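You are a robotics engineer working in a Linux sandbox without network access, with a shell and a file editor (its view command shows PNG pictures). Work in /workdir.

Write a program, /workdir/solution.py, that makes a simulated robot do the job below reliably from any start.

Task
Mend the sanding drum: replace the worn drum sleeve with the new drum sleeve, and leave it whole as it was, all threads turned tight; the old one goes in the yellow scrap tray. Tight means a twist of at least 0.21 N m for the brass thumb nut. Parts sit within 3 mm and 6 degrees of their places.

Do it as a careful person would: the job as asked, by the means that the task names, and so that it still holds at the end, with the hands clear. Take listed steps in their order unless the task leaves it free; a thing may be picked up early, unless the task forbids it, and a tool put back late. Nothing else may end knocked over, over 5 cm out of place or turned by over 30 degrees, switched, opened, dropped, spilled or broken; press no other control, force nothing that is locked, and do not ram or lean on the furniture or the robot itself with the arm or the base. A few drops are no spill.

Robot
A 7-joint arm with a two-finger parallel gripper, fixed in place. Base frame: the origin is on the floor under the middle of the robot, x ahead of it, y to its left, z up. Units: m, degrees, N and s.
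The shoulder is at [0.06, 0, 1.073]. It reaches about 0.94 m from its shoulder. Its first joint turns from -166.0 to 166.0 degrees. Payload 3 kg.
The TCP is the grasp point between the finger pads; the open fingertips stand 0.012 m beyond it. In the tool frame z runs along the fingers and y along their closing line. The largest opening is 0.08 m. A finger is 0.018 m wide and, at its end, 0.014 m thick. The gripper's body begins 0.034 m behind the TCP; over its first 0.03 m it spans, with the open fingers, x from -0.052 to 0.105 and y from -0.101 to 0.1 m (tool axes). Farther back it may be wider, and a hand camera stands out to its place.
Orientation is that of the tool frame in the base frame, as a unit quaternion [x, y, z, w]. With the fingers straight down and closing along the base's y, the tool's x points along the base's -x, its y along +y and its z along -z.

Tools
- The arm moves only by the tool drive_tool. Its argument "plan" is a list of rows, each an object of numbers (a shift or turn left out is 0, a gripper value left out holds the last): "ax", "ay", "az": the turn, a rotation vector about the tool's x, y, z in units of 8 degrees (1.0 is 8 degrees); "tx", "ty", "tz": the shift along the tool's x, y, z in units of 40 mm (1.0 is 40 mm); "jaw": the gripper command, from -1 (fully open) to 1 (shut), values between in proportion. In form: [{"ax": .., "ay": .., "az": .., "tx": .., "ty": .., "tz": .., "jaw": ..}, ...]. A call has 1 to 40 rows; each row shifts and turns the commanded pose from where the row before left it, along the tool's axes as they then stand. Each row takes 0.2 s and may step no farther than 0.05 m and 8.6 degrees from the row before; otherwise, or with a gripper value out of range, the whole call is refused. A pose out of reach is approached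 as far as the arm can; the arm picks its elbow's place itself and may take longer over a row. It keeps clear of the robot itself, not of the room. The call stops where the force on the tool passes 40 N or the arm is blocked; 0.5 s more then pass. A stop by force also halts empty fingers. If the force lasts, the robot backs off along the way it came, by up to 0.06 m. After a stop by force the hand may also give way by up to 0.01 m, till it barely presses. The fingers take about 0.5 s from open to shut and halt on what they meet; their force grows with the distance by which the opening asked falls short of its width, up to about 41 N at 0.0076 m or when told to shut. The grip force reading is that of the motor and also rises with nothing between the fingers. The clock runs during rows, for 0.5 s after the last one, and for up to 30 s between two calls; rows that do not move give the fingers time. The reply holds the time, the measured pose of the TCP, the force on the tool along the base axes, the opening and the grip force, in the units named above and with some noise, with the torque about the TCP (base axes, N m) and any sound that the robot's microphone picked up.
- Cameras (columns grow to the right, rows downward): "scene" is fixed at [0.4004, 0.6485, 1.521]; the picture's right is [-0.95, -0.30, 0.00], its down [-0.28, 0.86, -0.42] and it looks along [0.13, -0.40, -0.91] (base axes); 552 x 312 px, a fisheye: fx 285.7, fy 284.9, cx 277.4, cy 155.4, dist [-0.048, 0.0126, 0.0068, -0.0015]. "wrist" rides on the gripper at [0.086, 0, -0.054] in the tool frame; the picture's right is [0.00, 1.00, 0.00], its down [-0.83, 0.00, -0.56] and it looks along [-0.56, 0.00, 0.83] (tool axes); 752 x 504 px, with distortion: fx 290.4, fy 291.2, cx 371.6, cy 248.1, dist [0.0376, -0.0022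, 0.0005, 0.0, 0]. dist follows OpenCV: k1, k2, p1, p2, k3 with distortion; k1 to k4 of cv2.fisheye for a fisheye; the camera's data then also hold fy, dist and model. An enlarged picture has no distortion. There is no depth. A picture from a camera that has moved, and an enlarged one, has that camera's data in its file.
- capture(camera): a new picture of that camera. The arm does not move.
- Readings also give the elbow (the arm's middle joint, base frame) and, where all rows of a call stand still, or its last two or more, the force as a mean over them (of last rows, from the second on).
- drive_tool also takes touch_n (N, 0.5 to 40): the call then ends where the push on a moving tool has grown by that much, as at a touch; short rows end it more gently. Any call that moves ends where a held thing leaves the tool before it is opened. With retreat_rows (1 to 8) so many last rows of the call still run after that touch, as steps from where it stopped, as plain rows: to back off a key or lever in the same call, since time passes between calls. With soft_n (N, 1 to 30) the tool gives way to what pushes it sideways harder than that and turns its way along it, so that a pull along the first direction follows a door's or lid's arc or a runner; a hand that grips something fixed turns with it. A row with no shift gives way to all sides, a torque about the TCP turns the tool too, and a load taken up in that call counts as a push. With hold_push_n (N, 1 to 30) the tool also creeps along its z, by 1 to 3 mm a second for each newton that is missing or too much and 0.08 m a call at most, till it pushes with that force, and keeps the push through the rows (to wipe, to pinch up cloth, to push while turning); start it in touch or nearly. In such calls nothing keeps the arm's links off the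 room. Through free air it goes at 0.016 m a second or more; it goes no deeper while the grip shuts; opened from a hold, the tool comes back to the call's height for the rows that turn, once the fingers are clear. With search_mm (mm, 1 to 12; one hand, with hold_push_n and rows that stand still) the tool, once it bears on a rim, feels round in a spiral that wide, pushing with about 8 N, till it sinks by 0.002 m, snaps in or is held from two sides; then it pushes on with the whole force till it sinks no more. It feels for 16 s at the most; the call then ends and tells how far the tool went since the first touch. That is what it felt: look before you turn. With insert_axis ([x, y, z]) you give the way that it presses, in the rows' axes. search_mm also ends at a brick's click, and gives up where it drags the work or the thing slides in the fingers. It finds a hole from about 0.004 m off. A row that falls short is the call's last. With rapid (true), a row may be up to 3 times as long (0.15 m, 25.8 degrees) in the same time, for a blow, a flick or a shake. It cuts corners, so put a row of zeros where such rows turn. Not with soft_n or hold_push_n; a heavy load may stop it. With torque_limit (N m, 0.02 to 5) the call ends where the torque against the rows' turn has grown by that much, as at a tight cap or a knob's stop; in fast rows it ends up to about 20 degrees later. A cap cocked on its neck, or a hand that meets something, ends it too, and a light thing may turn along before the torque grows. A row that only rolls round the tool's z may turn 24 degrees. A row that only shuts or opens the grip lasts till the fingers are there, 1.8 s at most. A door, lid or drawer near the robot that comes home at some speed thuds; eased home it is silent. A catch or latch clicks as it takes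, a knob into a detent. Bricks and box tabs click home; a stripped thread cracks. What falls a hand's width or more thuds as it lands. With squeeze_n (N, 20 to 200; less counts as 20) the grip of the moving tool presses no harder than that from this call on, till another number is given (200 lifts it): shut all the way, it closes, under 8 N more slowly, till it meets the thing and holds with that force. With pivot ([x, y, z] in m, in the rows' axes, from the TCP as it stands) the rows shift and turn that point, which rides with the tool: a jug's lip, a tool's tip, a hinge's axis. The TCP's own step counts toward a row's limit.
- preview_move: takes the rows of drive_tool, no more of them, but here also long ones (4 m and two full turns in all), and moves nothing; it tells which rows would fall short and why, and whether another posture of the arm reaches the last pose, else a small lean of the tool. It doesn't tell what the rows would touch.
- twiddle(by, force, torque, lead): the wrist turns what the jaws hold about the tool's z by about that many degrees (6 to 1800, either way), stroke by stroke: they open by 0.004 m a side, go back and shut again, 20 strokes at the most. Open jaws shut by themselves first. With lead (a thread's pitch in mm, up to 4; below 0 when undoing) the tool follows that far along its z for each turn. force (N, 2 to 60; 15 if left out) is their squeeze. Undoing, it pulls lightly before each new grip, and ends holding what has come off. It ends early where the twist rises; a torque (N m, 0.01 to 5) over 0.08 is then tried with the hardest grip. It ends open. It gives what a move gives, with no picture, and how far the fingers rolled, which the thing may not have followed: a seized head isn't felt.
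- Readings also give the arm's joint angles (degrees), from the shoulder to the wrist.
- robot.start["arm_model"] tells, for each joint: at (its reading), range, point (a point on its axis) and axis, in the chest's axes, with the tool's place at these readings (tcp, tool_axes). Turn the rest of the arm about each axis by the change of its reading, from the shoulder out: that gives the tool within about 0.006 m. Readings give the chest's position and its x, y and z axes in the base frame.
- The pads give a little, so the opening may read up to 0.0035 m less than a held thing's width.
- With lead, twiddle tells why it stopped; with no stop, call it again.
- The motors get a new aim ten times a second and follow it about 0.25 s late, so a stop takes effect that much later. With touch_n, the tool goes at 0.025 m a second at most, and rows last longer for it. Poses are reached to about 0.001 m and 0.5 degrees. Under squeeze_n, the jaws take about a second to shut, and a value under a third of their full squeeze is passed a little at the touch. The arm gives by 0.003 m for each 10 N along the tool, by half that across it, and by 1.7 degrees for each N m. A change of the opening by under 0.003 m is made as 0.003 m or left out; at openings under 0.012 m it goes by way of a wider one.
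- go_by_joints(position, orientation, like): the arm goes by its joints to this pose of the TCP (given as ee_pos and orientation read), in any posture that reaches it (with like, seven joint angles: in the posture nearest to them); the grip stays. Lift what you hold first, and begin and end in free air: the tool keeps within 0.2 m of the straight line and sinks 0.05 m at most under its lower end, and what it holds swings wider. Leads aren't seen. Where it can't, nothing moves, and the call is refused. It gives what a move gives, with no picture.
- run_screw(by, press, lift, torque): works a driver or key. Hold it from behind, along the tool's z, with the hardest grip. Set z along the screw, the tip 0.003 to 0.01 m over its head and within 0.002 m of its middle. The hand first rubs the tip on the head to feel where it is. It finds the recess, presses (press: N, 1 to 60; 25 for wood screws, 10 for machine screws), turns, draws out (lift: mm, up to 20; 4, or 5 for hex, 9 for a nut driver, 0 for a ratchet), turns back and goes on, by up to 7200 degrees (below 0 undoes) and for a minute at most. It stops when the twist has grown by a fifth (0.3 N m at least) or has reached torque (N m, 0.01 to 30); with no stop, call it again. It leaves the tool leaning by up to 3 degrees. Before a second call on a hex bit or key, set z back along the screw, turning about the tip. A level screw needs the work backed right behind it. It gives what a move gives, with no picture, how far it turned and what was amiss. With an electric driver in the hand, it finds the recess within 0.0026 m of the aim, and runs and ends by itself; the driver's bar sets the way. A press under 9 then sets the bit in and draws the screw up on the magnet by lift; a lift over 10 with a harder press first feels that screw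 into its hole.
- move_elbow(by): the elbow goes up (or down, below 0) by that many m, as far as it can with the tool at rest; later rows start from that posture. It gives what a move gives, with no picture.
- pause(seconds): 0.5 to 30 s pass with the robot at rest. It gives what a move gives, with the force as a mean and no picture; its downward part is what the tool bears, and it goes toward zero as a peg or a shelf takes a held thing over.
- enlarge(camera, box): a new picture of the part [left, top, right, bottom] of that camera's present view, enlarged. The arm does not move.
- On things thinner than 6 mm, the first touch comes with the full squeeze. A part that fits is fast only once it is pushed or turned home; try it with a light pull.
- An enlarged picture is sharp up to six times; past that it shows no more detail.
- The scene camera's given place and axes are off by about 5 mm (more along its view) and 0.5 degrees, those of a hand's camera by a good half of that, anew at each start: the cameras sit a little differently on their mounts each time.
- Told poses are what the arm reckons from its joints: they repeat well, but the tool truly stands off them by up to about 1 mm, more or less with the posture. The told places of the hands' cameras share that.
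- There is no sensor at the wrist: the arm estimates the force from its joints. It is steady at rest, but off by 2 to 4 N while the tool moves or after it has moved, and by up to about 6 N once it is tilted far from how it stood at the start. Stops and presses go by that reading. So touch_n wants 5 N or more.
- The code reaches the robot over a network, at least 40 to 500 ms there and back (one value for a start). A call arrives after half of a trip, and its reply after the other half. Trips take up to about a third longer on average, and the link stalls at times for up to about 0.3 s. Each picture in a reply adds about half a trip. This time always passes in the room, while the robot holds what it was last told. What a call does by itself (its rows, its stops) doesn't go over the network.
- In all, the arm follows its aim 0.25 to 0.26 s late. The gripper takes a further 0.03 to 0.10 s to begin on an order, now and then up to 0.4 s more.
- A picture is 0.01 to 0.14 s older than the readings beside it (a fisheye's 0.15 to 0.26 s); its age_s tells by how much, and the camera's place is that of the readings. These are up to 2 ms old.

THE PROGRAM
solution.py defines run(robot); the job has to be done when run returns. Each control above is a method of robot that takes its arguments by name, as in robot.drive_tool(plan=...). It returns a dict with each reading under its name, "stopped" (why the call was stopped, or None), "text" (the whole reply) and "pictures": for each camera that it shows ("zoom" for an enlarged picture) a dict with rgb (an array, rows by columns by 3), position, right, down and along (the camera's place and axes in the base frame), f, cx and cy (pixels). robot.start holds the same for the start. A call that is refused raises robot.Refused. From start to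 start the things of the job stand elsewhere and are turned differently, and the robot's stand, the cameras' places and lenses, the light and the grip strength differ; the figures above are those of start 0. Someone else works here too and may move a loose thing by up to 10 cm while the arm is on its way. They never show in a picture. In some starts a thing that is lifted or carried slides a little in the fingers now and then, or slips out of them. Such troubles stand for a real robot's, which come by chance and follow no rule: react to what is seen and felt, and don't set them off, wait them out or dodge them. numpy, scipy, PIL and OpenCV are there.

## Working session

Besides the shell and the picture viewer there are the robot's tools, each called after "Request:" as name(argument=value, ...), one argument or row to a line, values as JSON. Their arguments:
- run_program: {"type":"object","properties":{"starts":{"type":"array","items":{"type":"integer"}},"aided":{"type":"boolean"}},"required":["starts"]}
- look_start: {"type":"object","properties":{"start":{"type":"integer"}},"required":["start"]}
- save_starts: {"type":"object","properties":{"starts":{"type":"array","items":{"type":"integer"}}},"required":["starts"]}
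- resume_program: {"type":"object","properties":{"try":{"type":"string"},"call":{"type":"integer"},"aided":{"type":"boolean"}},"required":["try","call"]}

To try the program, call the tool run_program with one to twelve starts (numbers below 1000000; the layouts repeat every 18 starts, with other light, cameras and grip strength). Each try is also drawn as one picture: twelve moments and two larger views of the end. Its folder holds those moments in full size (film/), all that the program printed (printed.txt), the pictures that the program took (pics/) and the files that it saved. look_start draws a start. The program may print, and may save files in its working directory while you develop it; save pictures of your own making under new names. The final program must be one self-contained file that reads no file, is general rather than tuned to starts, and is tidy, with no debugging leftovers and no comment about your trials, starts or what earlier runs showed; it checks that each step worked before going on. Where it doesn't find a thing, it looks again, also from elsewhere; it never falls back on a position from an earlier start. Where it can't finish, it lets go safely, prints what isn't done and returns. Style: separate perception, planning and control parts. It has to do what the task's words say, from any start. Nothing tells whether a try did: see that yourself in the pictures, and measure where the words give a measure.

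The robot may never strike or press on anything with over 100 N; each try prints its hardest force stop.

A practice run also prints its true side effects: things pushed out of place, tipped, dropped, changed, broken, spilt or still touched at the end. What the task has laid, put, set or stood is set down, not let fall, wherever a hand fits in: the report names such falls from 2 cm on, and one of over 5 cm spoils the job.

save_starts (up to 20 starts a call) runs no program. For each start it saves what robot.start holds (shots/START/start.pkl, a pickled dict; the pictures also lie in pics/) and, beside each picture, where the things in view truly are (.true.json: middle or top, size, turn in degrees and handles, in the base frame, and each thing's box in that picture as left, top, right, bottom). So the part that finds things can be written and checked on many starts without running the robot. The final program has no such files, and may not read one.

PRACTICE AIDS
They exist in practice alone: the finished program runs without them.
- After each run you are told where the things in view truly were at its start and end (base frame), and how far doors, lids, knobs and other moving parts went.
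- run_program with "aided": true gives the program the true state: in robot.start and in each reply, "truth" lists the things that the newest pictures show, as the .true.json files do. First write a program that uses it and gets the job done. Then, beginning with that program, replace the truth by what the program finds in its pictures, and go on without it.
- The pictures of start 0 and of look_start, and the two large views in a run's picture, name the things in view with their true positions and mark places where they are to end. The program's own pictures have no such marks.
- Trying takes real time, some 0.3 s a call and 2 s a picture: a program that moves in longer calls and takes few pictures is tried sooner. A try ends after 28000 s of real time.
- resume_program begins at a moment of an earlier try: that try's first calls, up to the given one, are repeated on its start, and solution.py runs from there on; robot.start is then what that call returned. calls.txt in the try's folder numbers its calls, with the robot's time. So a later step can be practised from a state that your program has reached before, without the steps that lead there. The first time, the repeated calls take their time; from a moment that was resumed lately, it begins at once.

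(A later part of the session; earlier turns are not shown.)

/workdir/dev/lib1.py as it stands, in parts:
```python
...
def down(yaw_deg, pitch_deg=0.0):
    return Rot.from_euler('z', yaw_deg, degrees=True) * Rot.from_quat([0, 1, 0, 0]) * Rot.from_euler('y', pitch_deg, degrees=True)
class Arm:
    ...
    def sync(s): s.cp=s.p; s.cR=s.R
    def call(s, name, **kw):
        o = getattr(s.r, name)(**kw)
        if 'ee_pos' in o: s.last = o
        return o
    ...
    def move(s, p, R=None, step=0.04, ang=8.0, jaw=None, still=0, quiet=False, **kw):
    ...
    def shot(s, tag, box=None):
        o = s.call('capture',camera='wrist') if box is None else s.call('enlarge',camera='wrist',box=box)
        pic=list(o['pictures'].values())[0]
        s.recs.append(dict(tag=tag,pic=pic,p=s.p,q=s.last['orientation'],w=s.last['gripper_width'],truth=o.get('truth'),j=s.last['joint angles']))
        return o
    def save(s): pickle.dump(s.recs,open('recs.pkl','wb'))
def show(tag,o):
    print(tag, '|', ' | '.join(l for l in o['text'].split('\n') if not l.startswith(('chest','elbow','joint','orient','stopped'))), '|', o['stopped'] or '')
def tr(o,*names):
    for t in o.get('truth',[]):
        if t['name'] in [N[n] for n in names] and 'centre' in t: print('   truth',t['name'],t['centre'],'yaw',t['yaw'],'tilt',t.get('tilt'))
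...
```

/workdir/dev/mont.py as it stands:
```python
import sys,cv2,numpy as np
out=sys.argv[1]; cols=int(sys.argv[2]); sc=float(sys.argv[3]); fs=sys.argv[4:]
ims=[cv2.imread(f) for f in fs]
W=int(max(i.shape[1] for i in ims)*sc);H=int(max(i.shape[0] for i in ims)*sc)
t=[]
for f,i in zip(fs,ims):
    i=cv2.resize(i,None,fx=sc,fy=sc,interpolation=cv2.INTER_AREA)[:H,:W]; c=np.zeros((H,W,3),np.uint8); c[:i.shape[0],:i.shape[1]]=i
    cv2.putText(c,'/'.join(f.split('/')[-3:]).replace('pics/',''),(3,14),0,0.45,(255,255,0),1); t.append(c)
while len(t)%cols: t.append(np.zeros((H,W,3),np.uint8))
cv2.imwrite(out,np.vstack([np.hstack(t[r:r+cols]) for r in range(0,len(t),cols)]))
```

View /workdir/work/m.png

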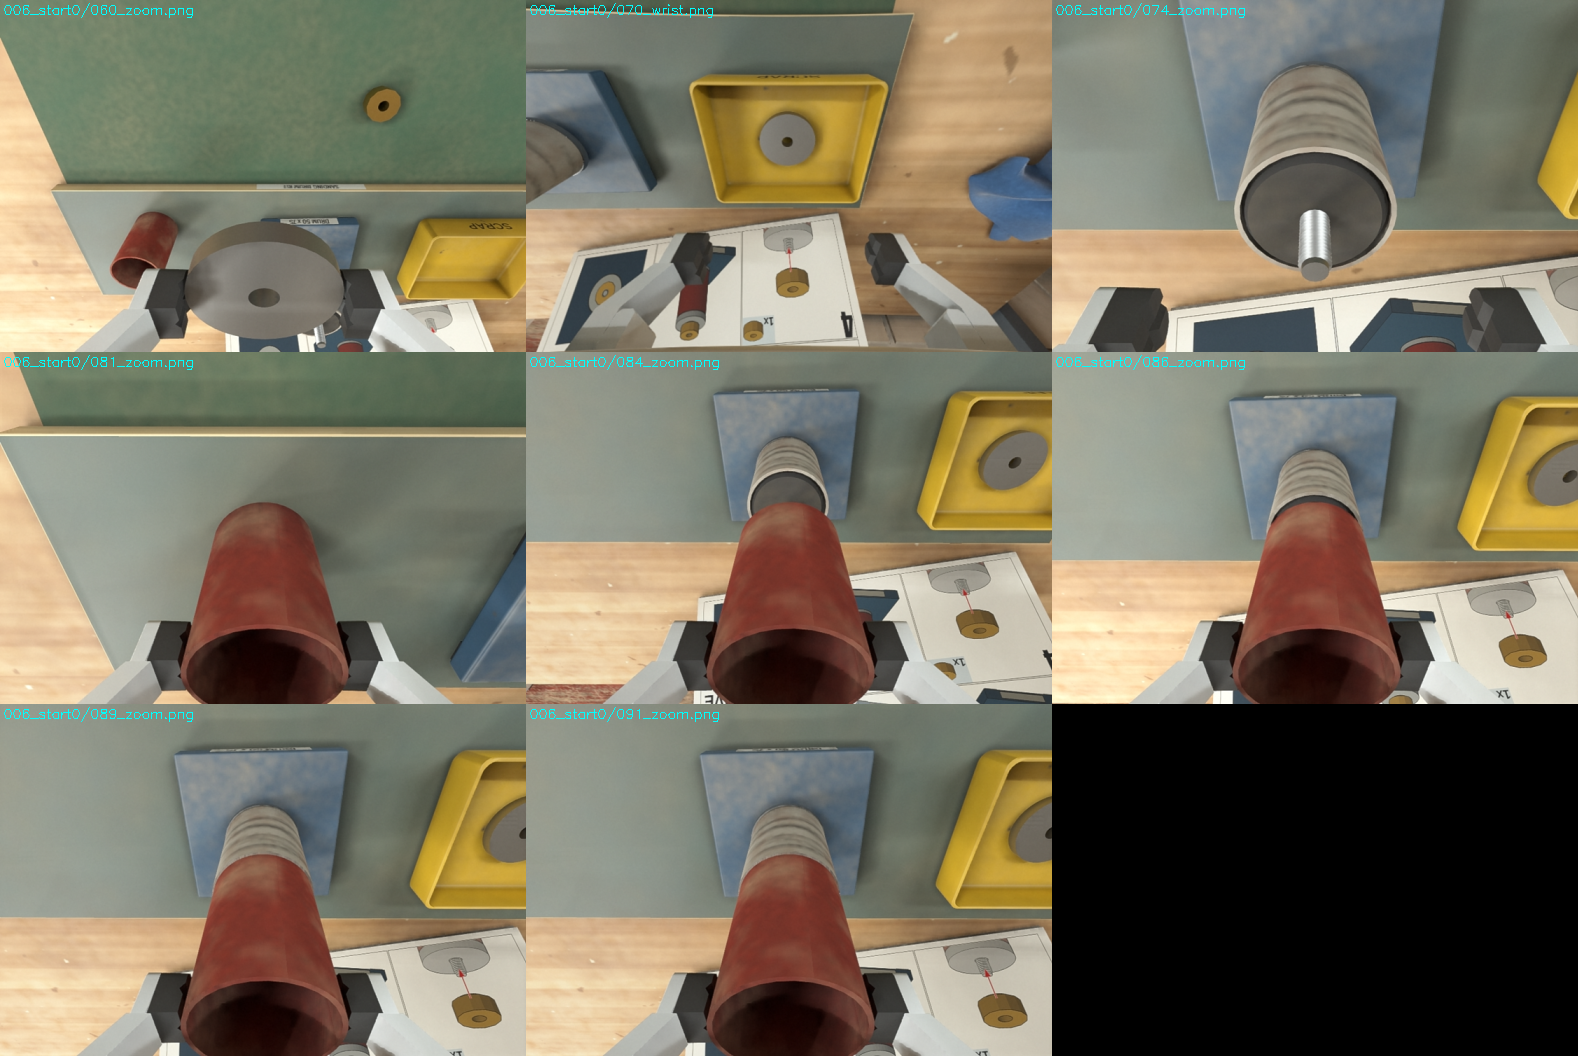

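```bash
cd /workdir; tail -2 runs/005_start0/calls.txt
```

```text
59 310.2 s drive_tool
60 310.5 s enlarge
```

Request:
resume_program(
  try="005_start0",
  call=60,
  aided=true,
)

```text
start 0: the program ran to its end; ended at 366 s after 33 calls; force stops 0; side effects: drum sleeve is still touched; picture: runs/007_start0/film.png
truly, at the start (base frame, m): new drum sleeve middle [0.643, 0.395, 0.794], turned 166.0 degrees; clamp washer middle [0.534, 0.562, 0.867], turned -45.0 degrees; brass thumb nut middle [0.534, 0.562, 0.88], turned -45.0 degrees; worn drum sleeve middle [0.534, 0.562, 0.825], turned -45.0 degrees; yellow scrap tray top [0.382, 0.714, 0.761], turned -45.0 degrees
truly, at the end (base frame, m): new drum sleeve middle [0.534, 0.562, 0.825], turned 167.0 degrees; worn drum sleeve middle [0.381, 0.714, 0.798], turned -43.0 degrees; yellow scrap tray top [0.382, 0.714, 0.761], turned -45.0 degrees; sanding drum middle [0.533, 0.562, 0.821], turned -44.0 degrees; sanding drum kit board middle [0.534, 0.562, 0.748], turned -45.0 degrees; yellow scrap tray middle [0.382, 0.714, 0.774], turned -45.0 degrees; sanding drum leaflet middle [0.644, 0.814, 0.873], turned -34.0 degrees
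0.714 0.9  ] e [-0.8 -0.1 -0.5] [-0.1 -0.  -0. ] F [-0.4, 1.0, -1.8] T -0.01 w 0.08 j7 25.3 t 331.8 
   truth worn drum sleeve [0.381, 0.714, 0.798] yaw -43.0 tilt 0
mv [0.382 0.714 0.95 ] e [ 0.5  0.1 -1.4] [-0.1 -0.  -0. ] F [-0.9, -1.4, -1.3] T -0.12 w 0.08 j7 24.9 t 333.5 
mv [0.5332 0.5622 0.95  ] e [ 0.1  0.2 -1. ] [-0.2 -0.1 -0.2] F [-2.0, 0.6, -0.6] T -0.13 w 0.08 j7 9.4 t 335.5 
mv [0.5332 0.5622 0.91  ] e [ 0.   0.1 -0.8] [-0.1 -0.  -0. ] F [-1.1, -1.6, 1.9] T 0.05 w 0.08 j7 9.9 t 337.1 
   truth sanding drum [0.533, 0.562, 0.821] yaw -44.0 tilt 0
mv [0.5332 0.5622 0.95  ] e [-0.3 -0.6 -1.7] [ 0.  -0.1 -0. ] F [-1.5, 0.0, -1.0] T -0.06 w 0.08 j7 9.6 t 338.6 
mv [0.643 0.395 0.95 ] e [-1.6  0.  -0.9] [-0.2 -0.1 -0.2] F [-2.3, -0.4, -2.9] T -0.09 w 0.08 j7 -7.2 t 340.6 
mv [0.643 0.395 0.85 ] e [-0.5  0.  -1.2] [ 0.  -0.1 -0. ] F [-0.4, -0.8, 0.4] T -0.07 w 0.08 j7 -6.1 t 342.0 
mv [0.643 0.395 0.825] e [-0.4 -0.2 -0.8] [ 0.  -0.1 -0. ] F [-1.9, -2.2, 1.0] T -0.11 w 0.08 j7 -5.9 t 344.0 
grip | clock: 346.0 | ee_pos: [0.6427, 0.3948, 0.8247] | wrist_force: [-2.3, -2.6, 2.9] | mean force: [-1.91, -2.19, 1.27] | ft_torque: [0.26, -0.23, -0.1] | gripper_width: 0.0533 | grip_force: 19.8 | 
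   truth new drum sleeve [0.643, 0.395, 0.794] yaw 167.0 tilt 0
mv [0.643 0.395 0.975] e [-0.2 -0.4 -0.5] [-0.1 -0.  -0. ] F [-1.8, -1.3, 0.9] T -0.02 w 0.0533 j7 -7.3 t 348.9 
mv [0.5332 0.5622 0.975 ] e [ 0.6 -1.1 -0.7] [ 0.  -0.1 -0. ] F [-0.5, 0.3, 0.0] T -0.14 w 0.0533 j7 9.6 t 350.9 
   truth new drum sleeve [0.533, 0.562, 0.944] yaw 167.0 tilt 0
   truth sanding drum [0.533, 0.562, 0.821] yaw -44.0 tilt 0
mv [0.5332 0.5622 0.94  ] e [ 0.  -0.5 -0.4] [-0.1 -0.  -0. ] F [-2.7, -1.4, -0.9] T 0.09 w 0.0533 j7 9.8 t 353.8 
   truth new drum sleeve [0.534, 0.562, 0.909] yaw 167.0 tilt 0
   truth sanding drum [0.533, 0.562, 0.821] yaw -44.0 tilt 0
mv [0.5332 0.5622 0.9   ] e [ 0.2 -0.8 -1. ] [-0.1 -0.  -0. ] F [-2.2, -1.3, 1.9] T -0.16 w 0.0542 j7 10.2 t 359.0 
   truth new drum sleeve [0.534, 0.562, 0.868] yaw 167.0 tilt 0
   truth sanding drum [0.533, 0.562, 0.821] yaw -44.0 tilt 0
mv [0.5332 0.5622 0.85  ] e [ 0.1 -0.2  5.6] [-0.1 -0.  -0. ] F [-1.2, -3.1, 1.5] T -0.05 w 0.0542 j7 10.5 t 365.4 stopped in row 26: the force on the tool changed by as much as was asked; the commanded pose now lies on the row's line, as far along as the tool got
   truth new drum sleeve [0.534, 0.562, 0.825] yaw 167.0 tilt 0
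   truth sanding drum [0.533, 0.562, 0.821] yaw -44.0 tilt 0
```

```bash
cd /workdir; d=$(ls -d runs/* | tail -1); echo $d; head -c 1500 $d/printed.txt;  python3 dev/mont.py work/m.png 3 0.6 $(ls $d/pics/*.png | tail -6); tail -1 $d/calls.txt
```

```text
runs/007_start0
mv [0.5336 0.5624 0.975 ] e [ 0.1 -0.4  0.2] [0.1 0.  0.3] F [-0.1, -0.5, -2.0] T -0.08 w 0.053 j7 9.8 t 313.3 
[0.5337 0.5621 0.9752]
[0.5337 0.5621 0.9752]
[0.5337 0.5621 0.9752]
   truth worn drum sleeve [0.533, 0.562, 0.943] yaw -44.0 tilt 0
   truth sanding drum [0.533, 0.562, 0.821] yaw -44.0 tilt 0
mv [0.382 0.714 0.975] e [ 0.7 -1.2  0.3] [ 0.  -0.1 -0. ] F [-1.3, -0.2, -0.6] T -0.08 w 0.053 j7 24.8 t 319.7 
[0.3818 0.713  0.9756]
[0.3818 0.713  0.9755]
[0.3818 0.713  0.9755]
mv [0.382 0.714 0.85 ] e [-0.1 -0.2  0.8] [-0.1 -0.  -0. ] F [-1.1, -0.3, -0.1] T -0.04 w 0.053 j7 25.5 t 325.9 
mv [0.382 0.714 0.82 ] e [-0.1 -0.2 10.2] [-0.1 -0.  -0. ] F [-0.3, 0.3, 1.5] T -0.02 w 0.053 j7 25.6 t 329.4 stopped in row 14: the force on the tool changed by as much as was asked; the commanded pose now lies on the row's line, as far along as the tool got
mv [0.382 0.714 0.9  ] e [-0.8 -0.1 -0.5] [-0.1 -0.  -0. ] F [-0.4, 1.0, -1.8] T -0.01 w 0.08 j7 25.3 t 331.8 
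   truth worn drum sleeve [0.381, 0.714, 0.798] yaw -43.0 tilt 0
mv [0.382 0.714 0.95 ] e [ 0.5  0.1 -1.4] [-0.1 -0.  -0. ] F [-0.9, -1.4, -1.3] T -0.12 w 0.08 j7 24.9 t 333.5 
mv [0.5332 0.5622 0.95  ] e [ 0.1  0.2 -1. ] [-0.2 -0.1 -0.2] F [-2.0, 0.6, -0.6] T -0.13 w 0.08 j7 9.4 t 335.5 
mv [0.5332 0.5622 0.91  ] e [ 0.   0.1 -0.8] [-0.1 -0.  -0. ] F [-1.1, -1.6, 1.9] T 0.05 w 0.08 j7 9.9 t 337.1 
   truth sanding drum [0.533, 0.562, 0.821] yaw -44.0 tilt 0
mv [0.5332 0.5622 0.95  ] e [-0.3 -0.6 -1.7] [ 0.  -0.1 -0. ] F 93 365.7 s enlarge
```

View /workdir/work/m.png

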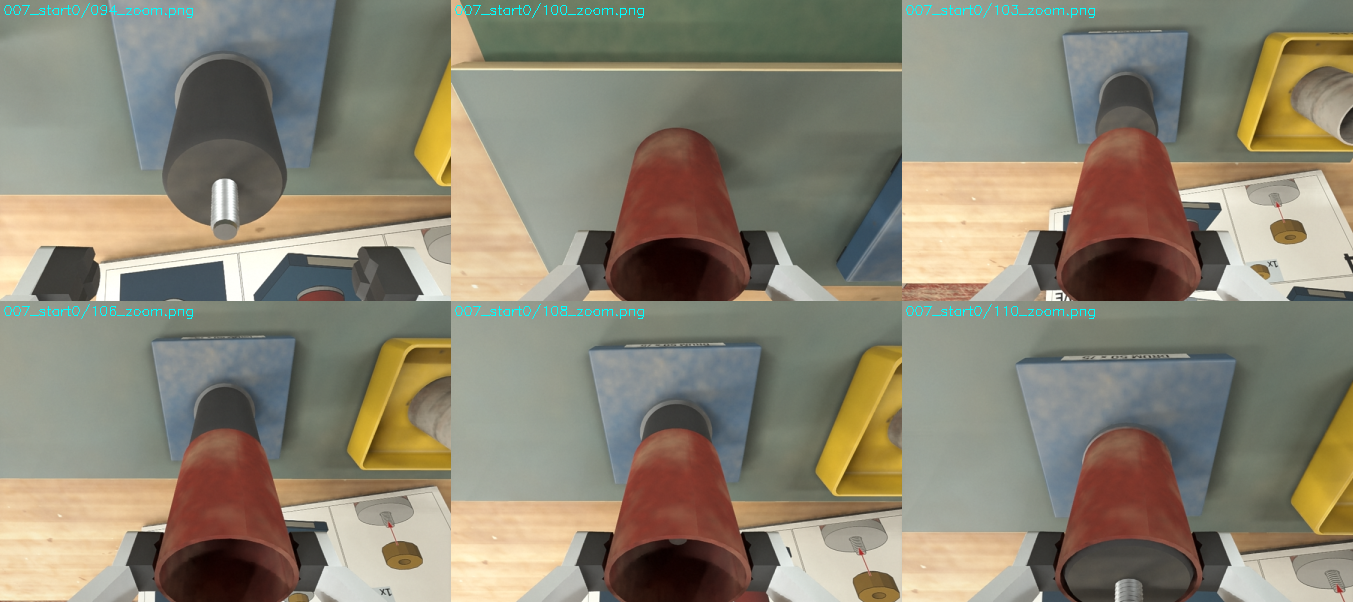

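```bash
cd /workdir; cat > dev/e5.py <<'EOF'
def run(robot):
    a = Arm(robot)
    c = np.array([0.5334,0.5622,0.888])
    R = down(45)
    o=a.call('drive_tool',plan=[dict(jaw=-1)])
    o=a.move([c[0],c[1],0.91],R,step=0.02,quiet=True)
    o=a.shot('newon',[250,120,500,380])
    o=a.move([c[0],c[1],0.94],R,quiet=True)
    w=[0.4332,0.3774]; n=[0.3491,0.4636]
    o=a.move(w+[0.94],R,quiet=True); o=a.move(w+[0.78],R,quiet=True); o=a.move(w+[0.7535],R,step=0.005)
    o=a.call('drive_tool',plan=[dict(jaw=1)],squeeze_n=20)
    o=a.move(w+[0.94],R,quiet=True); o=a.move([c[0],c[1],0.94],R,quiet=True)
    o=a.move([c[0],c[1],0.905],R,step=0.005)
    o=a.shot('washerheld',[250,180,500,400]); tr(o,'washer','drum')
    o=a.move([c[0],c[1],0.87],R,step=0.002,touch_n=5)
    o=a.call('drive_tool',plan=[dict(jaw=-1)])
    o=a.move([c[0],c[1],0.94],R,quiet=True)
    o=a.shot('washeron',[250,120,500,380]); tr(o,'washer','drum')
    o=a.move(n+[0.94],R,quiet=True,jaw=-0.3); o=a.move(n+[0.78],R,quiet=True); o=a.move(n+[0.7545],R,step=0.005)
    o=a.call('drive_tool',plan=[dict(jaw=1)],squeeze_n=20)
    o=a.move(n+[0.94],R,quiet=True); o=a.move([c[0],c[1],0.94],down(45+100),quiet=True)
    o=a.move([c[0],c[1],0.908],step=0.005)
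    o=a.shot('nutheld',[250,180,500,400]); tr(o,'nut','drum')
    o=a.move([c[0],c[1],0.885],step=0.001,touch_n=5)
    o=a.shot('nutheld',[250,180,500,400]); tr(o,'nut','drum')
    for k in range(3):
        o=a.call('drive_tool',plan=[dict(az=2.0)]*12+[{},{}],hold_push_n=4,torque_limit=0.3); show('turn',o); print(o['joint angles'])
        o=a.shot('nutheld',[250,180,500,400]); tr(o,'nut','drum')
        o=a.call('drive_tool',plan=[dict(jaw=-0.1)]+[dict(az=-3.0)]*8); show('back',o)
        o=a.call('drive_tool',plan=[dict(jaw=1)],squeeze_n=20); show('grip',o)
    a.save()
EOF
cat dev/lib1.py dev/e5.py > solution.py
```

```text
(no output)
```

Request:
resume_program(
  try="007_start0",
  call=93,
  aided=true,
)

```text
start 0: the program ran to its end; ended at 440 s after 38 calls; force stops 0; side effects: drum arbor is still touched; picture: runs/008_start0/film.png
truly, at the start (base frame, m): new drum sleeve middle [0.643, 0.395, 0.794], turned 166.0 degrees; clamp washer middle [0.534, 0.562, 0.867], turned -45.0 degrees; brass thumb nut middle [0.534, 0.562, 0.88], turned -45.0 degrees; worn drum sleeve middle [0.534, 0.562, 0.825], turned -45.0 degrees; yellow scrap tray top [0.382, 0.714, 0.761], turned -45.0 degrees
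truly, at the end (base frame, m): new drum sleeve middle [0.534, 0.563, 0.825], turned 168.0 degrees; clamp washer middle [0.533, 0.563, 0.867], turned -37.0 degrees; brass thumb nut middle [0.347, 0.464, 0.748], turned 160.0 degrees; worn drum sleeve middle [0.381, 0.714, 0.798], turned -43.0 degrees; yellow scrap tray top [0.382, 0.714, 0.761], turned -45.0 degrees; sanding drum middle [0.533, 0.562, 0.821], turned -44.0 degrees; sanding drum kit board middle [0.534, 0.562, 0.748], turned -45.0 degrees; yellow scrap tray middle [0.382, 0.714, 0.774], turned -45.0 degrees; sanding drum leaflet middle [0.644, 0.814, 0.873], turned -34.0 degrees
334 0.5622 0.908 ] e [ 0.2  0.1 -0.7] [-0.1 -0.1  0.1] F [0.2, -2.2, 1.1] T 0.04 w 0.0 j7 -83.3 t 405.1 
   truth sanding drum [0.533, 0.562, 0.821] yaw -44.0 tilt 0
mv [0.5334 0.5622 0.885 ] e [ 0.4  0.3 13.2] [-0.1 -0.1  0.1] F [-0.9, -2.2, 2.2] T 0.01 w 0.0 j7 -83.1 t 408.8 stopped in row 12: the force on the tool changed by as much as was asked; the commanded pose now lies on the row's line, as far along as the tool got
   truth sanding drum [0.533, 0.562, 0.821] yaw -44.0 tilt 0
turn | clock: 412.9 | ee_pos: [0.5343, 0.5619, 0.8985] | wrist_force: [0.2, 0.1, 2.0] | mean force: [-0.6, -0.48, 1.82] | ft_torque: [0.17, -0.26, -0.07] | gripper_width: 0.0 | grip_force: 0.0 | 
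[53.2, 44.1, -4.6, 78.7, 3.9, 57.2, 95.3]
   truth sanding drum [0.533, 0.562, 0.821] yaw -44.0 tilt 0
back | clock: 416.6 | ee_pos: [0.5334, 0.5622, 0.8957] | wrist_force: [-1.6, -0.6, 0.8] | ft_torque: [0.15, -0.2, -0.08] | gripper_width: 0.044 | grip_force: 0.0 | 
grip | clock: 418.9 | ee_pos: [0.5333, 0.5621, 0.8959] | wrist_force: [-2.1, -1.8, -0.1] | mean force: [-1.73, -1.06, 0.04] | ft_torque: [0.13, -0.25, -0.06] | gripper_width: 0.0093 | grip_force: 21.5 | 
turn | clock: 423.4 | ee_pos: [0.534, 0.5615, 0.8923] | wrist_force: [-1.0, -0.3, 3.7] | mean force: [-1.15, -0.22, 3.73] | ft_torque: [0.07, -0.03, -0.16] | gripper_width: 0.0093 | grip_force: 22.0 | 
[53.2, 44.6, -4.5, 78.7, 3.8, 56.8, 95.1]
   truth sanding drum [0.533, 0.562, 0.821] yaw -44.0 tilt 0
back | clock: 426.6 | ee_pos: [0.533, 0.5627, 0.8914] | wrist_force: [-1.0, 0.1, 0.9] | ft_torque: [0.07, -0.23, -0.09] | gripper_width: 0.0443 | grip_force: 0.0 | 
grip | clock: 429.2 | ee_pos: [0.5335, 0.562, 0.8914] | wrist_force: [-1.9, -0.5, 1.0] | mean force: [-1.47, 0.03, 0.88] | ft_torque: [0.08, -0.26, -0.09] | gripper_width: 0.0093 | grip_force: 18.6 | 
turn | clock: 433.6 | ee_pos: [0.5341, 0.5618, 0.8877] | wrist_force: [-1.1, -2.2, 5.0] | mean force: [-1.72, -3.16, 4.62] | ft_torque: [0.24, -0.07, 0.0] | gripper_width: 0.0093 | grip_force: 19.2 | 
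[53.2, 45.0, -4.5, 78.7, 3.8, 56.4, 95.3]
   truth sanding drum [0.533, 0.562, 0.821] yaw -44.0 tilt 0
back | clock: 437.3 | ee_pos: [0.5336, 0.5626, 0.8866] | wrist_force: [-3.7, 1.0, 0.0] | ft_torque: [0.02, -0.39, -0.13] | gripper_width: 0.0443 | grip_force: 0.0 | 
grip | clock: 439.9 | ee_pos: [0.5335, 0.5623, 0.8864] | wrist_force: [-3.4, 0.3, -0.6] | mean force: [-3.05, 1.31, -0.42] | ft_torque: [0.0, -0.35, -0.06] | gripper_width: 0.0093 | grip_force: 19.0 |
```

```bash
cd /workdir; d=$(ls -d runs/* | tail -1); echo $d; head -c 1800 $d/printed.txt;  python3 dev/mont.py work/m.png 3 0.6 $(ls $d/pics/*.png | tail -8); tail -1 $d/calls.txt
```

```text
runs/008_start0
mv [0.4332 0.3774 0.7535] e [-0.4 -0.4  0.9] [ 0.2  0.3 -0.2] F [-0.1, -1.0, 1.7] T -0.03 w 0.08 j7 10.5 t 374.1 
mv [0.5334 0.5622 0.905 ] e [0.3 0.2 0.1] [ 0.2  0.4 -0.1] F [0.2, 0.4, 2.2] T -0.09 w 0.0536 j7 10.8 t 382.3 
   truth clamp washer [0.534, 0.563, 0.894] yaw -38.0 tilt 0
   truth sanding drum [0.533, 0.562, 0.821] yaw -44.0 tilt 0
mv [0.5334 0.5622 0.87  ] e [-0.2  0.2  8.3] [ 0.1  0.4 -0. ] F [-2.9, -1.5, 2.3] T -0.02 w 0.0536 j7 11.1 t 386.9 stopped in row 17: the force on the tool changed by as much as was asked; the commanded pose now lies on the row's line, as far along as the tool got
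   truth clamp washer [0.533, 0.563, 0.867] yaw -37.0 tilt 0
   truth sanding drum [0.533, 0.562, 0.821] yaw -44.0 tilt 0
mv [0.3491 0.4636 0.7545] e [ 0.2  0.7 -1.1] [-0.1 -0.1  0.1] F [-1.2, -0.4, 0.7] T -0.07 w 0.0518 j7 26.4 t 395.5 
mv [0.5334 0.5622 0.908 ] e [ 0.2  0.1 -0.7] [-0.1 -0.1  0.1] F [0.2, -2.2, 1.1] T 0.04 w 0.0 j7 -83.3 t 405.1 
   truth sanding drum [0.533, 0.562, 0.821] yaw -44.0 tilt 0
mv [0.5334 0.5622 0.885 ] e [ 0.4  0.3 13.2] [-0.1 -0.1  0.1] F [-0.9, -2.2, 2.2] T 0.01 w 0.0 j7 -83.1 t 408.8 stopped in row 12: the force on the tool changed by as much as was asked; the commanded pose now lies on the row's line, as far along as the tool got
   truth sanding drum [0.533, 0.562, 0.821] yaw -44.0 tilt 0
turn | clock: 412.9 | ee_pos: [0.5343, 0.5619, 0.8985] | wrist_force: [0.2, 0.1, 2.0] | mean force: [-0.6, -0.48, 1.82] | ft_torque: [0.17, -0.26, -0.07] | gripper_width: 0.0 | grip_force: 0.0 | 
[53.2, 44.1, -4.6, 78.7, 3.9, 57.2, 95.3]
   truth sanding drum [0.533, 0.562, 0.821] yaw -44.0 tilt 0
back | clock: 416.6 | ee_pos: [0.5334, 0.5622, 0.8957] | wrist_force: [-1.6, -0.6, 0.8] | ft_torque: [0.15, -0.2, -0.08] | gripper_width: 0.044 | grip_forc131 439.9 s drive_tool
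```

View /workdir/work/m.png

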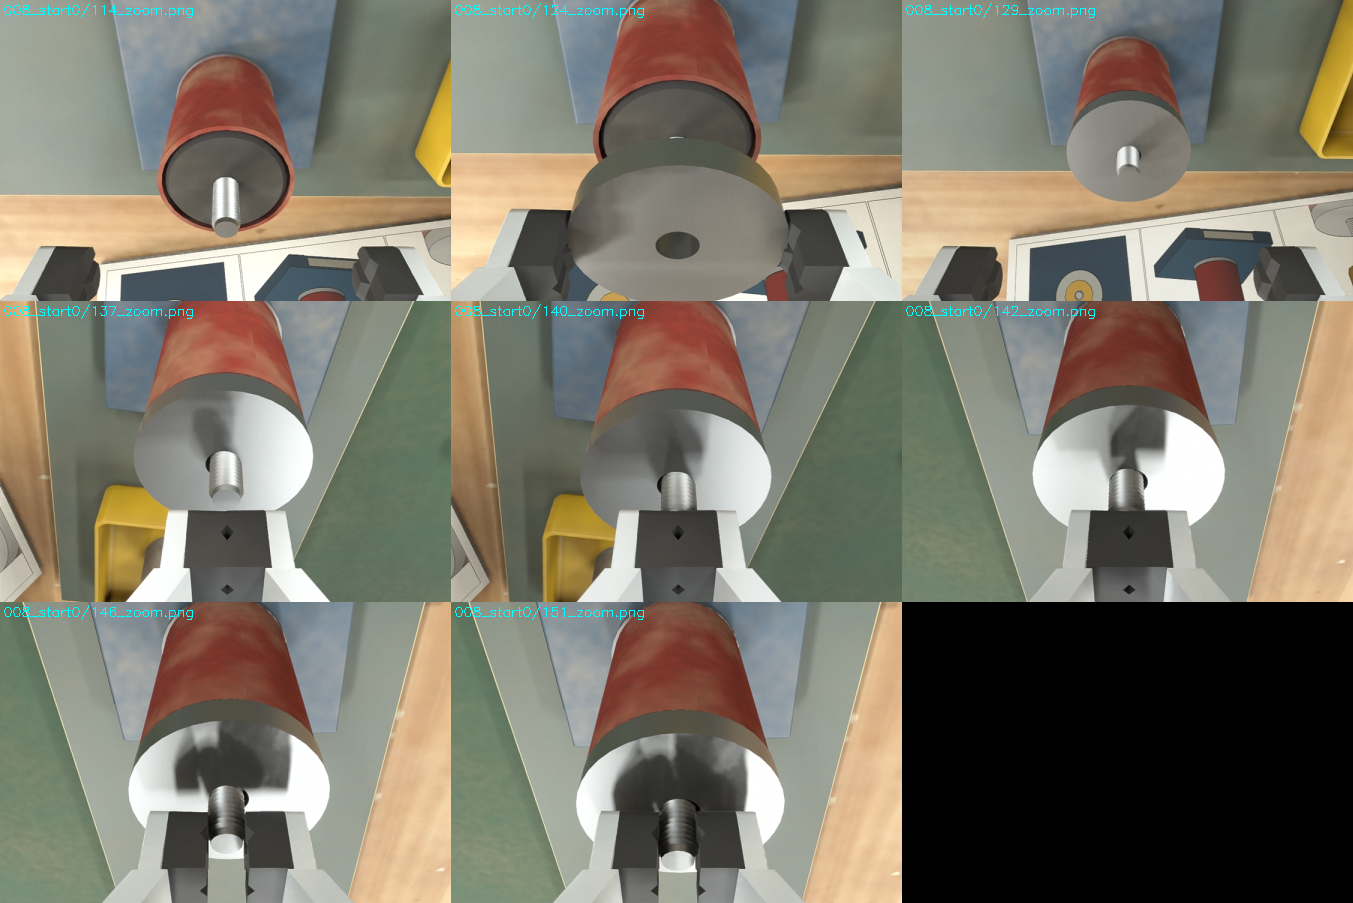

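```bash
cd /workdir; sed -n '105,118p' runs/008_start0/calls.txt; cat > dev/e6.py <<'EOF'
def run(robot):
    a = Arm(robot)
    show('start',robot.start)
    o=a.shot('nutheld',[250,180,500,400]); tr(o,'nut')
    o=a.call('drive_tool',plan=[dict(jaw=1)],squeeze_n=20); show('grip',o)
    o=a.shot('nutheld',[250,180,500,400]); tr(o,'nut')
    o=a.move(a.cp+[0,0,0.01],step=0.005)
    o=a.shot('nutheld',[250,180,500,400]); tr(o,'nut')
    o=a.move(a.cp+[0,0,0.17])
    o=a.shot('nutheld',[250,180,500,400]); tr(o,'nut')
EOF
cat dev/lib1.py dev/e6.py > solution.py
```

```text
105 382.6 s enlarge
106 386.9 s drive_tool
107 388.1 s drive_tool
108 389.3 s drive_tool
109 389.6 s enlarge
110 391.9 s drive_tool
111 393.5 s drive_tool
112 395.5 s drive_tool
113 397.4 s drive_tool
114 399.4 s drive_tool
115 402.9 s drive_tool
116 405.1 s drive_tool
117 405.4 s enlarge
118 408.8 s drive_tool
```

Request:
resume_program(
  try="008_start0",
  call=112,
  aided=true,
)

```text
start 0: the program ran to its end; ended at 401 s after 7 calls; force stops 0; side effects: none; picture: runs/009_start0/film.png
truly, at the start (base frame, m): new drum sleeve middle [0.643, 0.395, 0.794], turned 166.0 degrees; clamp washer middle [0.534, 0.562, 0.867], turned -45.0 degrees; brass thumb nut middle [0.534, 0.562, 0.88], turned -45.0 degrees; worn drum sleeve middle [0.534, 0.562, 0.825], turned -45.0 degrees; yellow scrap tray top [0.382, 0.714, 0.761], turned -45.0 degrees
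truly, at the end (base frame, m): new drum sleeve middle [0.533, 0.563, 0.825], turned 168.0 degrees; clamp washer middle [0.533, 0.562, 0.867], turned -39.0 degrees; brass thumb nut middle [0.349, 0.464, 0.748], turned 168.0 degrees; worn drum sleeve middle [0.381, 0.714, 0.798], turned -43.0 degrees; yellow scrap tray top [0.382, 0.714, 0.761], turned -45.0 degrees; sanding drum middle [0.533, 0.562, 0.821], turned -44.0 degrees; sanding drum kit board middle [0.534, 0.562, 0.748], turned -45.0 degrees; yellow scrap tray middle [0.382, 0.714, 0.774], turned -45.0 degrees
start | clock: 393.4 | ee_pos: [0.3499, 0.464, 0.7764] | wrist_force: [-0.9, -0.9, -0.1] | ft_torque: [0.18, -0.14, -0.05] | gripper_width: 0.0518 | grip_force: 0.1 | 
   truth brass thumb nut [0.349, 0.464, 0.748] yaw 168.0 tilt 0
grip | clock: 396.6 | ee_pos: [0.3498, 0.4641, 0.7766] | wrist_force: [-1.0, -1.0, 0.1] | mean force: [-0.96, -0.99, 0.02] | ft_torque: [0.19, -0.12, -0.05] | gripper_width: 0.0 | grip_force: 0.1 | 
   truth brass thumb nut [0.349, 0.464, 0.748] yaw 168.0 tilt 0
mv [0.3499 0.464  0.7864] e [-0.6  0.5 -0.8] [0. 0. 0.] F [-1.2, -0.1, -2.2] T -0.04 w 0.0 j7 24.5 t 398.5 
   truth brass thumb nut [0.349, 0.464, 0.748] yaw 168.0 tilt 0
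mv [0.3499 0.464  0.9564] e [-1.1  0.4 -0.2] [0. 0. 0.] F [-2.6, -0.4, -3.4] T -0.03 w 0.0 j7 16.2 t 400.8 
   truth brass thumb nut [0.349, 0.464, 0.748] yaw 168.0 tilt 0
```

```bash
cd /workdir; d=$(ls -d runs/* | tail -1); echo $d; python3 dev/mont.py work/m.png 2 0.7 $(ls $d/pics/*.png | tail -4); tail -8 $d/calls.txt
```

```text
runs/009_start0
112 393.4 s drive_tool
113 393.7 s enlarge
114 396.6 s drive_tool
115 397.0 s enlarge
116 398.5 s drive_tool
117 398.8 s enlarge
118 400.8 s drive_tool
119 401.1 s enlarge
```

View /workdir/work/m.png

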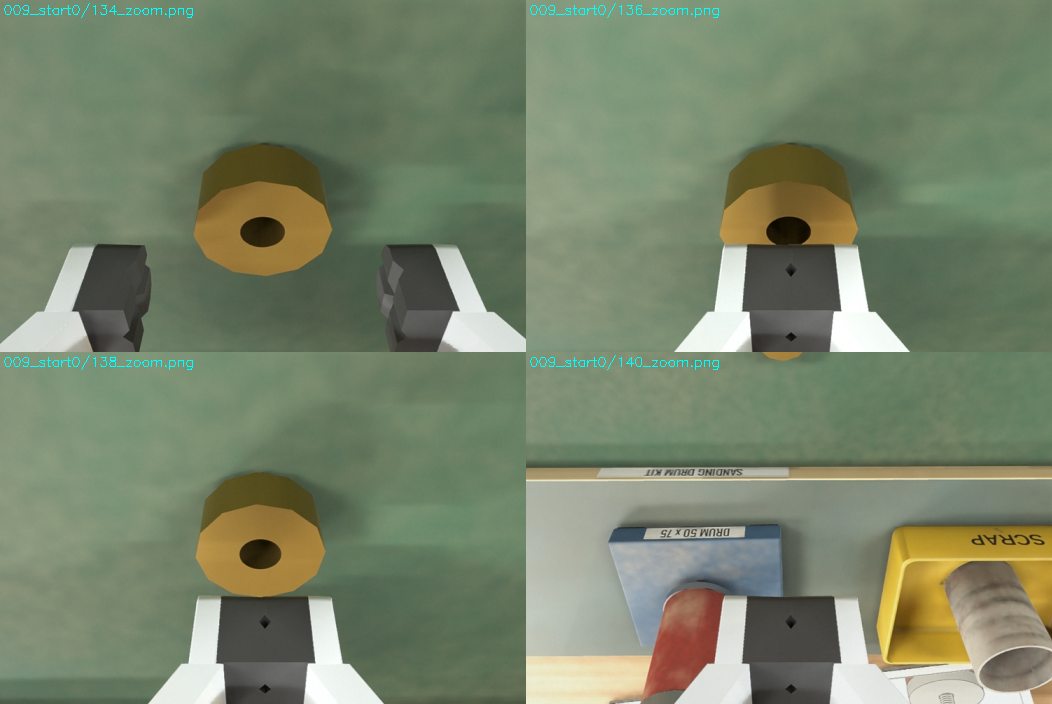

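```bash
cd /workdir; paste runs/007_start0/calls.txt runs/008_start0/calls.txt runs/009_start0/calls.txt | sed -n '14,19p;58,64p;90,113p'
```

```text
14 158.5 s enlarge	14 158.5 s enlarge	14 158.5 s enlarge
15 240.3 s twiddle	15 240.3 s twiddle	15 240.3 s twiddle
16 240.6 s enlarge	16 240.6 s enlarge	16 240.6 s enlarge
17 242.0 s pause	17 242.0 s pause	17 242.0 s pause
18 246.3 s drive_tool	18 246.3 s drive_tool	18 246.3 s drive_tool
19 247.3 s drive_tool	19 247.3 s drive_tool	19 247.3 s drive_tool
58 308.4 s drive_tool	58 308.4 s drive_tool	58 308.4 s drive_tool
59 310.0 s drive_tool	59 310.0 s drive_tool	59 310.0 s drive_tool
60 310.3 s enlarge	60 310.3 s enlarge	60 310.3 s enlarge
61 313.3 s drive_tool	61 313.3 s drive_tool	61 313.3 s drive_tool
62 314.6 s pause	62 314.6 s pause	62 314.6 s pause
63 315.9 s pause	63 315.9 s pause	63 315.9 s pause
64 317.2 s pause	64 317.2 s pause	64 317.2 s pause
90 359.0 s drive_tool	90 359.0 s drive_tool	90 359.0 s drive_tool
91 359.3 s enlarge	91 359.3 s enlarge	91 359.3 s enlarge
92 365.4 s drive_tool	92 363.9 s drive_tool	92 363.9 s drive_tool
93 365.7 s enlarge	93 364.2 s enlarge	93 364.2 s enlarge
	94 365.6 s drive_tool	94 365.6 s drive_tool
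	95 366.8 s drive_tool	95 366.8 s drive_tool
	96 367.1 s enlarge	96 367.1 s enlarge
	97 368.3 s drive_tool	97 368.3 s drive_tool
	98 370.4 s drive_tool	98 370.4 s drive_tool
	99 372.1 s drive_tool	99 372.1 s drive_tool
	100 374.1 s drive_tool	100 374.1 s drive_tool
	101 376.3 s drive_tool	101 376.3 s drive_tool
	102 378.1 s drive_tool	102 378.6 s drive_tool
	103 380.1 s drive_tool	103 380.6 s drive_tool
	104 382.3 s drive_tool	104 382.8 s drive_tool
	105 382.6 s enlarge	105 383.1 s enlarge
	106 386.9 s drive_tool	106 384.9 s drive_tool
	107 388.1 s drive_tool	107 386.1 s drive_tool
	108 389.3 s drive_tool	108 387.3 s drive_tool
	109 389.6 s enlarge	109 387.6 s enlarge
	110 391.9 s drive_tool	110 389.8 s drive_tool
	111 393.5 s drive_tool	111 391.4 s drive_tool
	112 395.5 s drive_tool	112 393.4 s drive_tool
	113 397.4 s drive_tool	113 393.7 s enlarge
```

```bash
cd /workdir; cat > dev/e7.py <<'EOF'
def run(robot):
    a = Arm(robot); a.call('pause',seconds=0.5); a.sync()
    c = np.array([0.5334,0.5622,0.888])
    R = down(45)
    n=[0.3491,0.4636]
    o=a.move(n+[0.94],R,quiet=True,jaw=-0.3); o=a.move(n+[0.78],R,quiet=True); o=a.move(n+[0.7545],R,step=0.005)
    o=a.call('drive_tool',plan=[dict(jaw=1)],squeeze_n=20); show('grip',o)
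    o=a.move(n+[0.77],R,step=0.005)
    o=a.move(n+[0.94],R); o=a.move([c[0],c[1],0.94],down(45+100))
    if o['gripper_width']<0.02: return
    o=a.move([c[0],c[1],0.908],step=0.005)
    o=a.shot('nutheld',[250,180,500,400]); tr(o,'nut','drum')
    o=a.move([c[0],c[1],0.885],step=0.001,touch_n=5)
    o=a.shot('nutheld',[250,180,500,400]); tr(o,'nut','drum')
    for k in range(14):
        o=a.call('drive_tool',plan=[dict(az=2.0)]*12+[{},{}],hold_push_n=4,torque_limit=0.3); show('turn',o); print(o['joint angles'])
        st=o['stopped']
        if k<3 or st: o=a.shot('nutheld',[250,180,500,400]); tr(o,'nut','drum')
        if st: break
        o=a.call('drive_tool',plan=[dict(jaw=-0.1)]+[dict(az=-3.0)]*8); print(a.p)
        o=a.call('drive_tool',plan=[dict(jaw=1)],squeeze_n=20)
    a.save()
EOF
cat dev/lib1.py dev/e7.py > solution.py
```

```text
(no output)
```

Request:
resume_program(
  try="009_start0",
  call=119,
  aided=true,
)

```text
start 0: the program ran to its end; ended at 489 s after 38 calls; force stops 0; side effects: drum washer is still touched; drum nut is still touched; picture: runs/010_start0/film.png
truly, at the start (base frame, m): new drum sleeve middle [0.643, 0.395, 0.794], turned 166.0 degrees; clamp washer middle [0.534, 0.562, 0.867], turned -45.0 degrees; brass thumb nut middle [0.534, 0.562, 0.88], turned -45.0 degrees; worn drum sleeve middle [0.534, 0.562, 0.825], turned -45.0 degrees; yellow scrap tray top [0.382, 0.714, 0.761], turned -45.0 degrees
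truly, at the end (base frame, m): new drum sleeve middle [0.534, 0.563, 0.825], turned 168.0 degrees; clamp washer middle [0.534, 0.562, 0.867], turned 2.0 degrees; brass thumb nut middle [0.533, 0.562, 0.884], turned -23.0 degrees; worn drum sleeve middle [0.381, 0.714, 0.798], turned -43.0 degrees; yellow scrap tray top [0.382, 0.714, 0.761], turned -45.0 degrees; sanding drum middle [0.533, 0.562, 0.821], turned -44.0 degrees; sanding drum kit board middle [0.534, 0.562, 0.748], turned -45.0 degrees; yellow scrap tray middle [0.382, 0.714, 0.774], turned -45.0 degrees; sanding drum leaflet middle [0.644, 0.814, 0.873], turned -34.0 degrees
th: 0.0304 | grip_force: 20.8 | 
[52.8, 44.2, -3.9, 78.5, 3.0, 57.5, 95.5]
   truth brass thumb nut [0.533, 0.562, 0.889] yaw 65.0 tilt 0
   truth sanding drum [0.533, 0.562, 0.821] yaw -44.0 tilt 0
[0.5341 0.562  0.8965]
turn | clock: 435.0 | ee_pos: [0.5334, 0.5619, 0.8951] | wrist_force: [-3.3, -3.2, 3.8] | mean force: [-3.17, -2.89, 3.9] | ft_torque: [0.11, 0.0, 0.02] | gripper_width: 0.0304 | grip_force: 20.4 | 
[52.8, 44.4, -4.0, 78.5, 3.3, 57.2, 95.6]
   truth brass thumb nut [0.533, 0.562, 0.888] yaw -115.0 tilt 0
   truth sanding drum [0.533, 0.562, 0.821] yaw -44.0 tilt 0
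[0.5344 0.5622 0.8933]
turn | clock: 443.9 | ee_pos: [0.5336, 0.5619, 0.8915] | wrist_force: [-2.2, -4.0, 5.5] | mean force: [-0.76, -2.76, 4.55] | ft_torque: [0.32, 0.11, -0.11] | gripper_width: 0.0304 | grip_force: 20.3 | 
[52.9, 44.7, -4.1, 78.6, 3.4, 56.8, 95.4]
   truth brass thumb nut [0.533, 0.562, 0.887] yaw 65.0 tilt 0
   truth sanding drum [0.533, 0.562, 0.821] yaw -44.0 tilt 0
[0.534  0.5626 0.8906]
turn | clock: 453.7 | ee_pos: [0.5339, 0.5614, 0.8892] | wrist_force: [-1.3, 0.4, 3.5] | mean force: [-1.55, 0.16, 4.3] | ft_torque: [0.05, -0.18, -0.05] | gripper_width: 0.0304 | grip_force: 21.1 | 
[53.0, 44.9, -4.2, 78.7, 3.4, 56.5, 95.3]
[0.5336 0.5626 0.8883]
turn | clock: 462.7 | ee_pos: [0.5332, 0.5626, 0.8873] | wrist_force: [-5.7, -1.6, 5.0] | mean force: [-5.42, -1.56, 4.7] | ft_torque: [0.22, -0.22, 0.03] | gripper_width: 0.0325 | grip_force: 20.2 | 
[53.0, 45.1, -4.1, 78.5, 3.6, 56.5, 95.3]
[0.5342 0.5622 0.8851]
turn | clock: 471.1 | ee_pos: [0.5332, 0.5626, 0.8843] | wrist_force: [-3.0, -1.0, 4.4] | mean force: [-2.73, -0.93, 4.37] | ft_torque: [0.2, -0.09, 0.03] | gripper_width: 0.0329 | grip_force: 20.5 | 
[53.1, 45.4, -4.2, 78.6, 3.7, 56.2, 95.3]
[0.534  0.5623 0.8844]
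turn | clock: 481.6 | ee_pos: [0.5334, 0.5625, 0.8841] | wrist_force: [-4.6, -1.1, 3.7] | mean force: [-4.35, -1.01, 3.43] | ft_torque: [0.41, -0.17, 0.16] | gripper_width: 0.0319 | grip_force: 19.4 | 
[53.0, 45.3, -4.1, 78.7, 3.5, 56.1, 94.7]
[0.5344 0.5622 0.8844]
turn | clock: 488.4 | ee_pos: [0.5337, 0.5609, 0.8841] | wrist_force: [-0.4, 0.7, 1.1] | ft_torque: [0.12, -0.16, 0.02] | gripper_width: 0.0304 | grip_force: 17.5 | stopped in row 4: the torque grew by the amount asked; the commanded pose is now the measured one
[35.4, 46.9, 19.6, 78.7, -16.9, 57.3, -30.7]
   truth brass thumb nut [0.533, 0.562, 0.884] yaw -23.0 tilt 0
   truth sanding drum [0.533, 0.562, 0.821] yaw -44.0 tilt 0
```

```bash
cd /workdir; d=$(ls -d runs/* | tail -1); echo $d; head -c 3600 $d/printed.txt; python3 dev/mont.py work/m.png 3 0.6 $(ls $d/pics/*.png | tail -6); tail -1 $d/calls.txt
```

```text
runs/010_start0
mv [0.3491 0.4636 0.7545] e [ 1.  -0.1  0.2] [0.  0.  0.1] F [-1.6, 0.0, 0.5] T -0.03 w 0.0524 j7 26.7 t 407.9 
grip | clock: 409.6 | ee_pos: [0.3501, 0.4634, 0.7547] | wrist_force: [-1.7, -0.3, 0.4] | mean force: [-1.73, -0.29, 0.38] | ft_torque: [0.12, -0.24, -0.02] | gripper_width: 0.0319 | grip_force: 18.8 | 
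mv [0.3491 0.4636 0.77  ] e [ 1.  -0.6  0.1] [0.  0.  0.1] F [-1.0, -0.6, -2.4] T -0.11 w 0.0304 j7 26.1 t 411.8 
mv [0.3491 0.4636 0.94  ] e [ 0.1 -0.4  0.2] [-0.   0.1  0.1] F [-2.2, -0.8, -1.4] T -0.16 w 0.0304 j7 17.3 t 413.6 
mv [0.5334 0.5622 0.94  ] e [0.8 0.3 0.2] [0.2 0.4 0.2] F [-1.7, -1.8, -1.0] T -0.06 w 0.0304 j7 -83.3 t 417.0 
mv [0.5334 0.5622 0.908 ] e [ 0.5 -0.3  0.4] [-0.1  0.1 -0.2] F [-2.0, -0.2, -1.2] T -0.03 w 0.0304 j7 -83.2 t 419.2 
   truth brass thumb nut [0.535, 0.561, 0.9] yaw -103.0 tilt 1
   truth sanding drum [0.533, 0.562, 0.821] yaw -44.0 tilt 0
mv [0.5334 0.5622 0.885 ] e [ 0.6 -0.1 17.5] [-0.1  0.1 -0.2] F [-2.2, -1.7, 0.0] T -0.11 w 0.0304 j7 -83.1 t 422.4 stopped in row 10: the force on the tool changed by as much as was asked; the commanded pose now lies on the row's line, as far along as the tool got
   truth brass thumb nut [0.536, 0.561, 0.894] yaw -103.0 tilt 1
   truth sanding drum [0.533, 0.562, 0.821] yaw -44.0 tilt 0
turn | clock: 426.6 | ee_pos: [0.5341, 0.5615, 0.8976] | wrist_force: [0.0, -0.6, 3.4] | mean force: [-0.03, -1.03, 3.0] | ft_torque: [0.11, 0.01, -0.06] | gripper_width: 0.0304 | grip_force: 20.8 | 
[52.8, 44.2, -3.9, 78.5, 3.0, 57.5, 95.5]
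   truth brass thumb nut [0.533, 0.562, 0.889] yaw 65.0 tilt 0
   truth sanding drum [0.533, 0.562, 0.821] yaw -44.0 tilt 0
[0.5341 0.562  0.8965]
turn | clock: 435.0 | ee_pos: [0.5334, 0.5619, 0.8951] | wrist_force: [-3.3, -3.2, 3.8] | mean force: [-3.17, -2.89, 3.9] | ft_torque: [0.11, 0.0, 0.02] | gripper_width: 0.0304 | grip_force: 20.4 | 
[52.8, 44.4, -4.0, 78.5, 3.3, 57.2, 95.6]
   truth brass thumb nut [0.533, 0.562, 0.888] yaw -115.0 tilt 0
   truth sanding drum [0.533, 0.562, 0.821] yaw -44.0 tilt 0
[0.5344 0.5622 0.8933]
turn | clock: 443.9 | ee_pos: [0.5336, 0.5619, 0.8915] | wrist_force: [-2.2, -4.0, 5.5] | mean force: [-0.76, -2.76, 4.55] | ft_torque: [0.32, 0.11, -0.11] | gripper_width: 0.0304 | grip_force: 20.3 | 
[52.9, 44.7, -4.1, 78.6, 3.4, 56.8, 95.4]
   truth brass thumb nut [0.533, 0.562, 0.887] yaw 65.0 tilt 0
   truth sanding drum [0.533, 0.562, 0.821] yaw -44.0 tilt 0
[0.534  0.5626 0.8906]
turn | clock: 453.7 | ee_pos: [0.5339, 0.5614, 0.8892] | wrist_force: [-1.3, 0.4, 3.5] | mean force: [-1.55, 0.16, 4.3] | ft_torque: [0.05, -0.18, -0.05] | gripper_width: 0.0304 | grip_force: 21.1 | 
[53.0, 44.9, -4.2, 78.7, 3.4, 56.5, 95.3]
[0.5336 0.5626 0.8883]
turn | clock: 462.7 | ee_pos: [0.5332, 0.5626, 0.8873] | wrist_force: [-5.7, -1.6, 5.0] | mean force: [-5.42, -1.56, 4.7] | ft_torque: [0.22, -0.22, 0.03] | gripper_width: 0.0325 | grip_force: 20.2 | 
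[53.0, 45.1, -4.1, 78.5, 3.6, 56.5, 95.3]
[0.5342 0.5622 0.8851]
turn | clock: 471.1 | ee_pos: [0.5332, 0.5626, 0.8843] | wrist_force: [-3.0, -1.0, 4.4] | mean force: [-2.73, -0.93, 4.37] | ft_torque: [0.2, -0.09, 0.03] | gripper_width: 0.0329 | grip_force: 20.5 | 
[53.1, 45.4, -4.2, 78.6, 3.7, 56.2, 95.3]
[0.534  0.5623 0.8844]
turn | clock: 481.6 | ee_pos: [0.5334, 0.5625, 0.8841] | wrist_force: [-4.6, -1.1, 3.7] | mean force: [-4.35, -1.01, 3.43] | ft_torque: [0.41, -0.17, 0.16] | gripper_width: 0.0319 | grip_force: 19.4 | 
[53.0, 45.3, -4.1, 78.7, 3.5, 56.1, 94.7]
[0.5344 0.5622 0.8844]
turn | clock: 488.4 | ee_pos: [0.5337, 0.5609, 0.8841] | wrist_force: [-0.157 488.7 s enlarge
```

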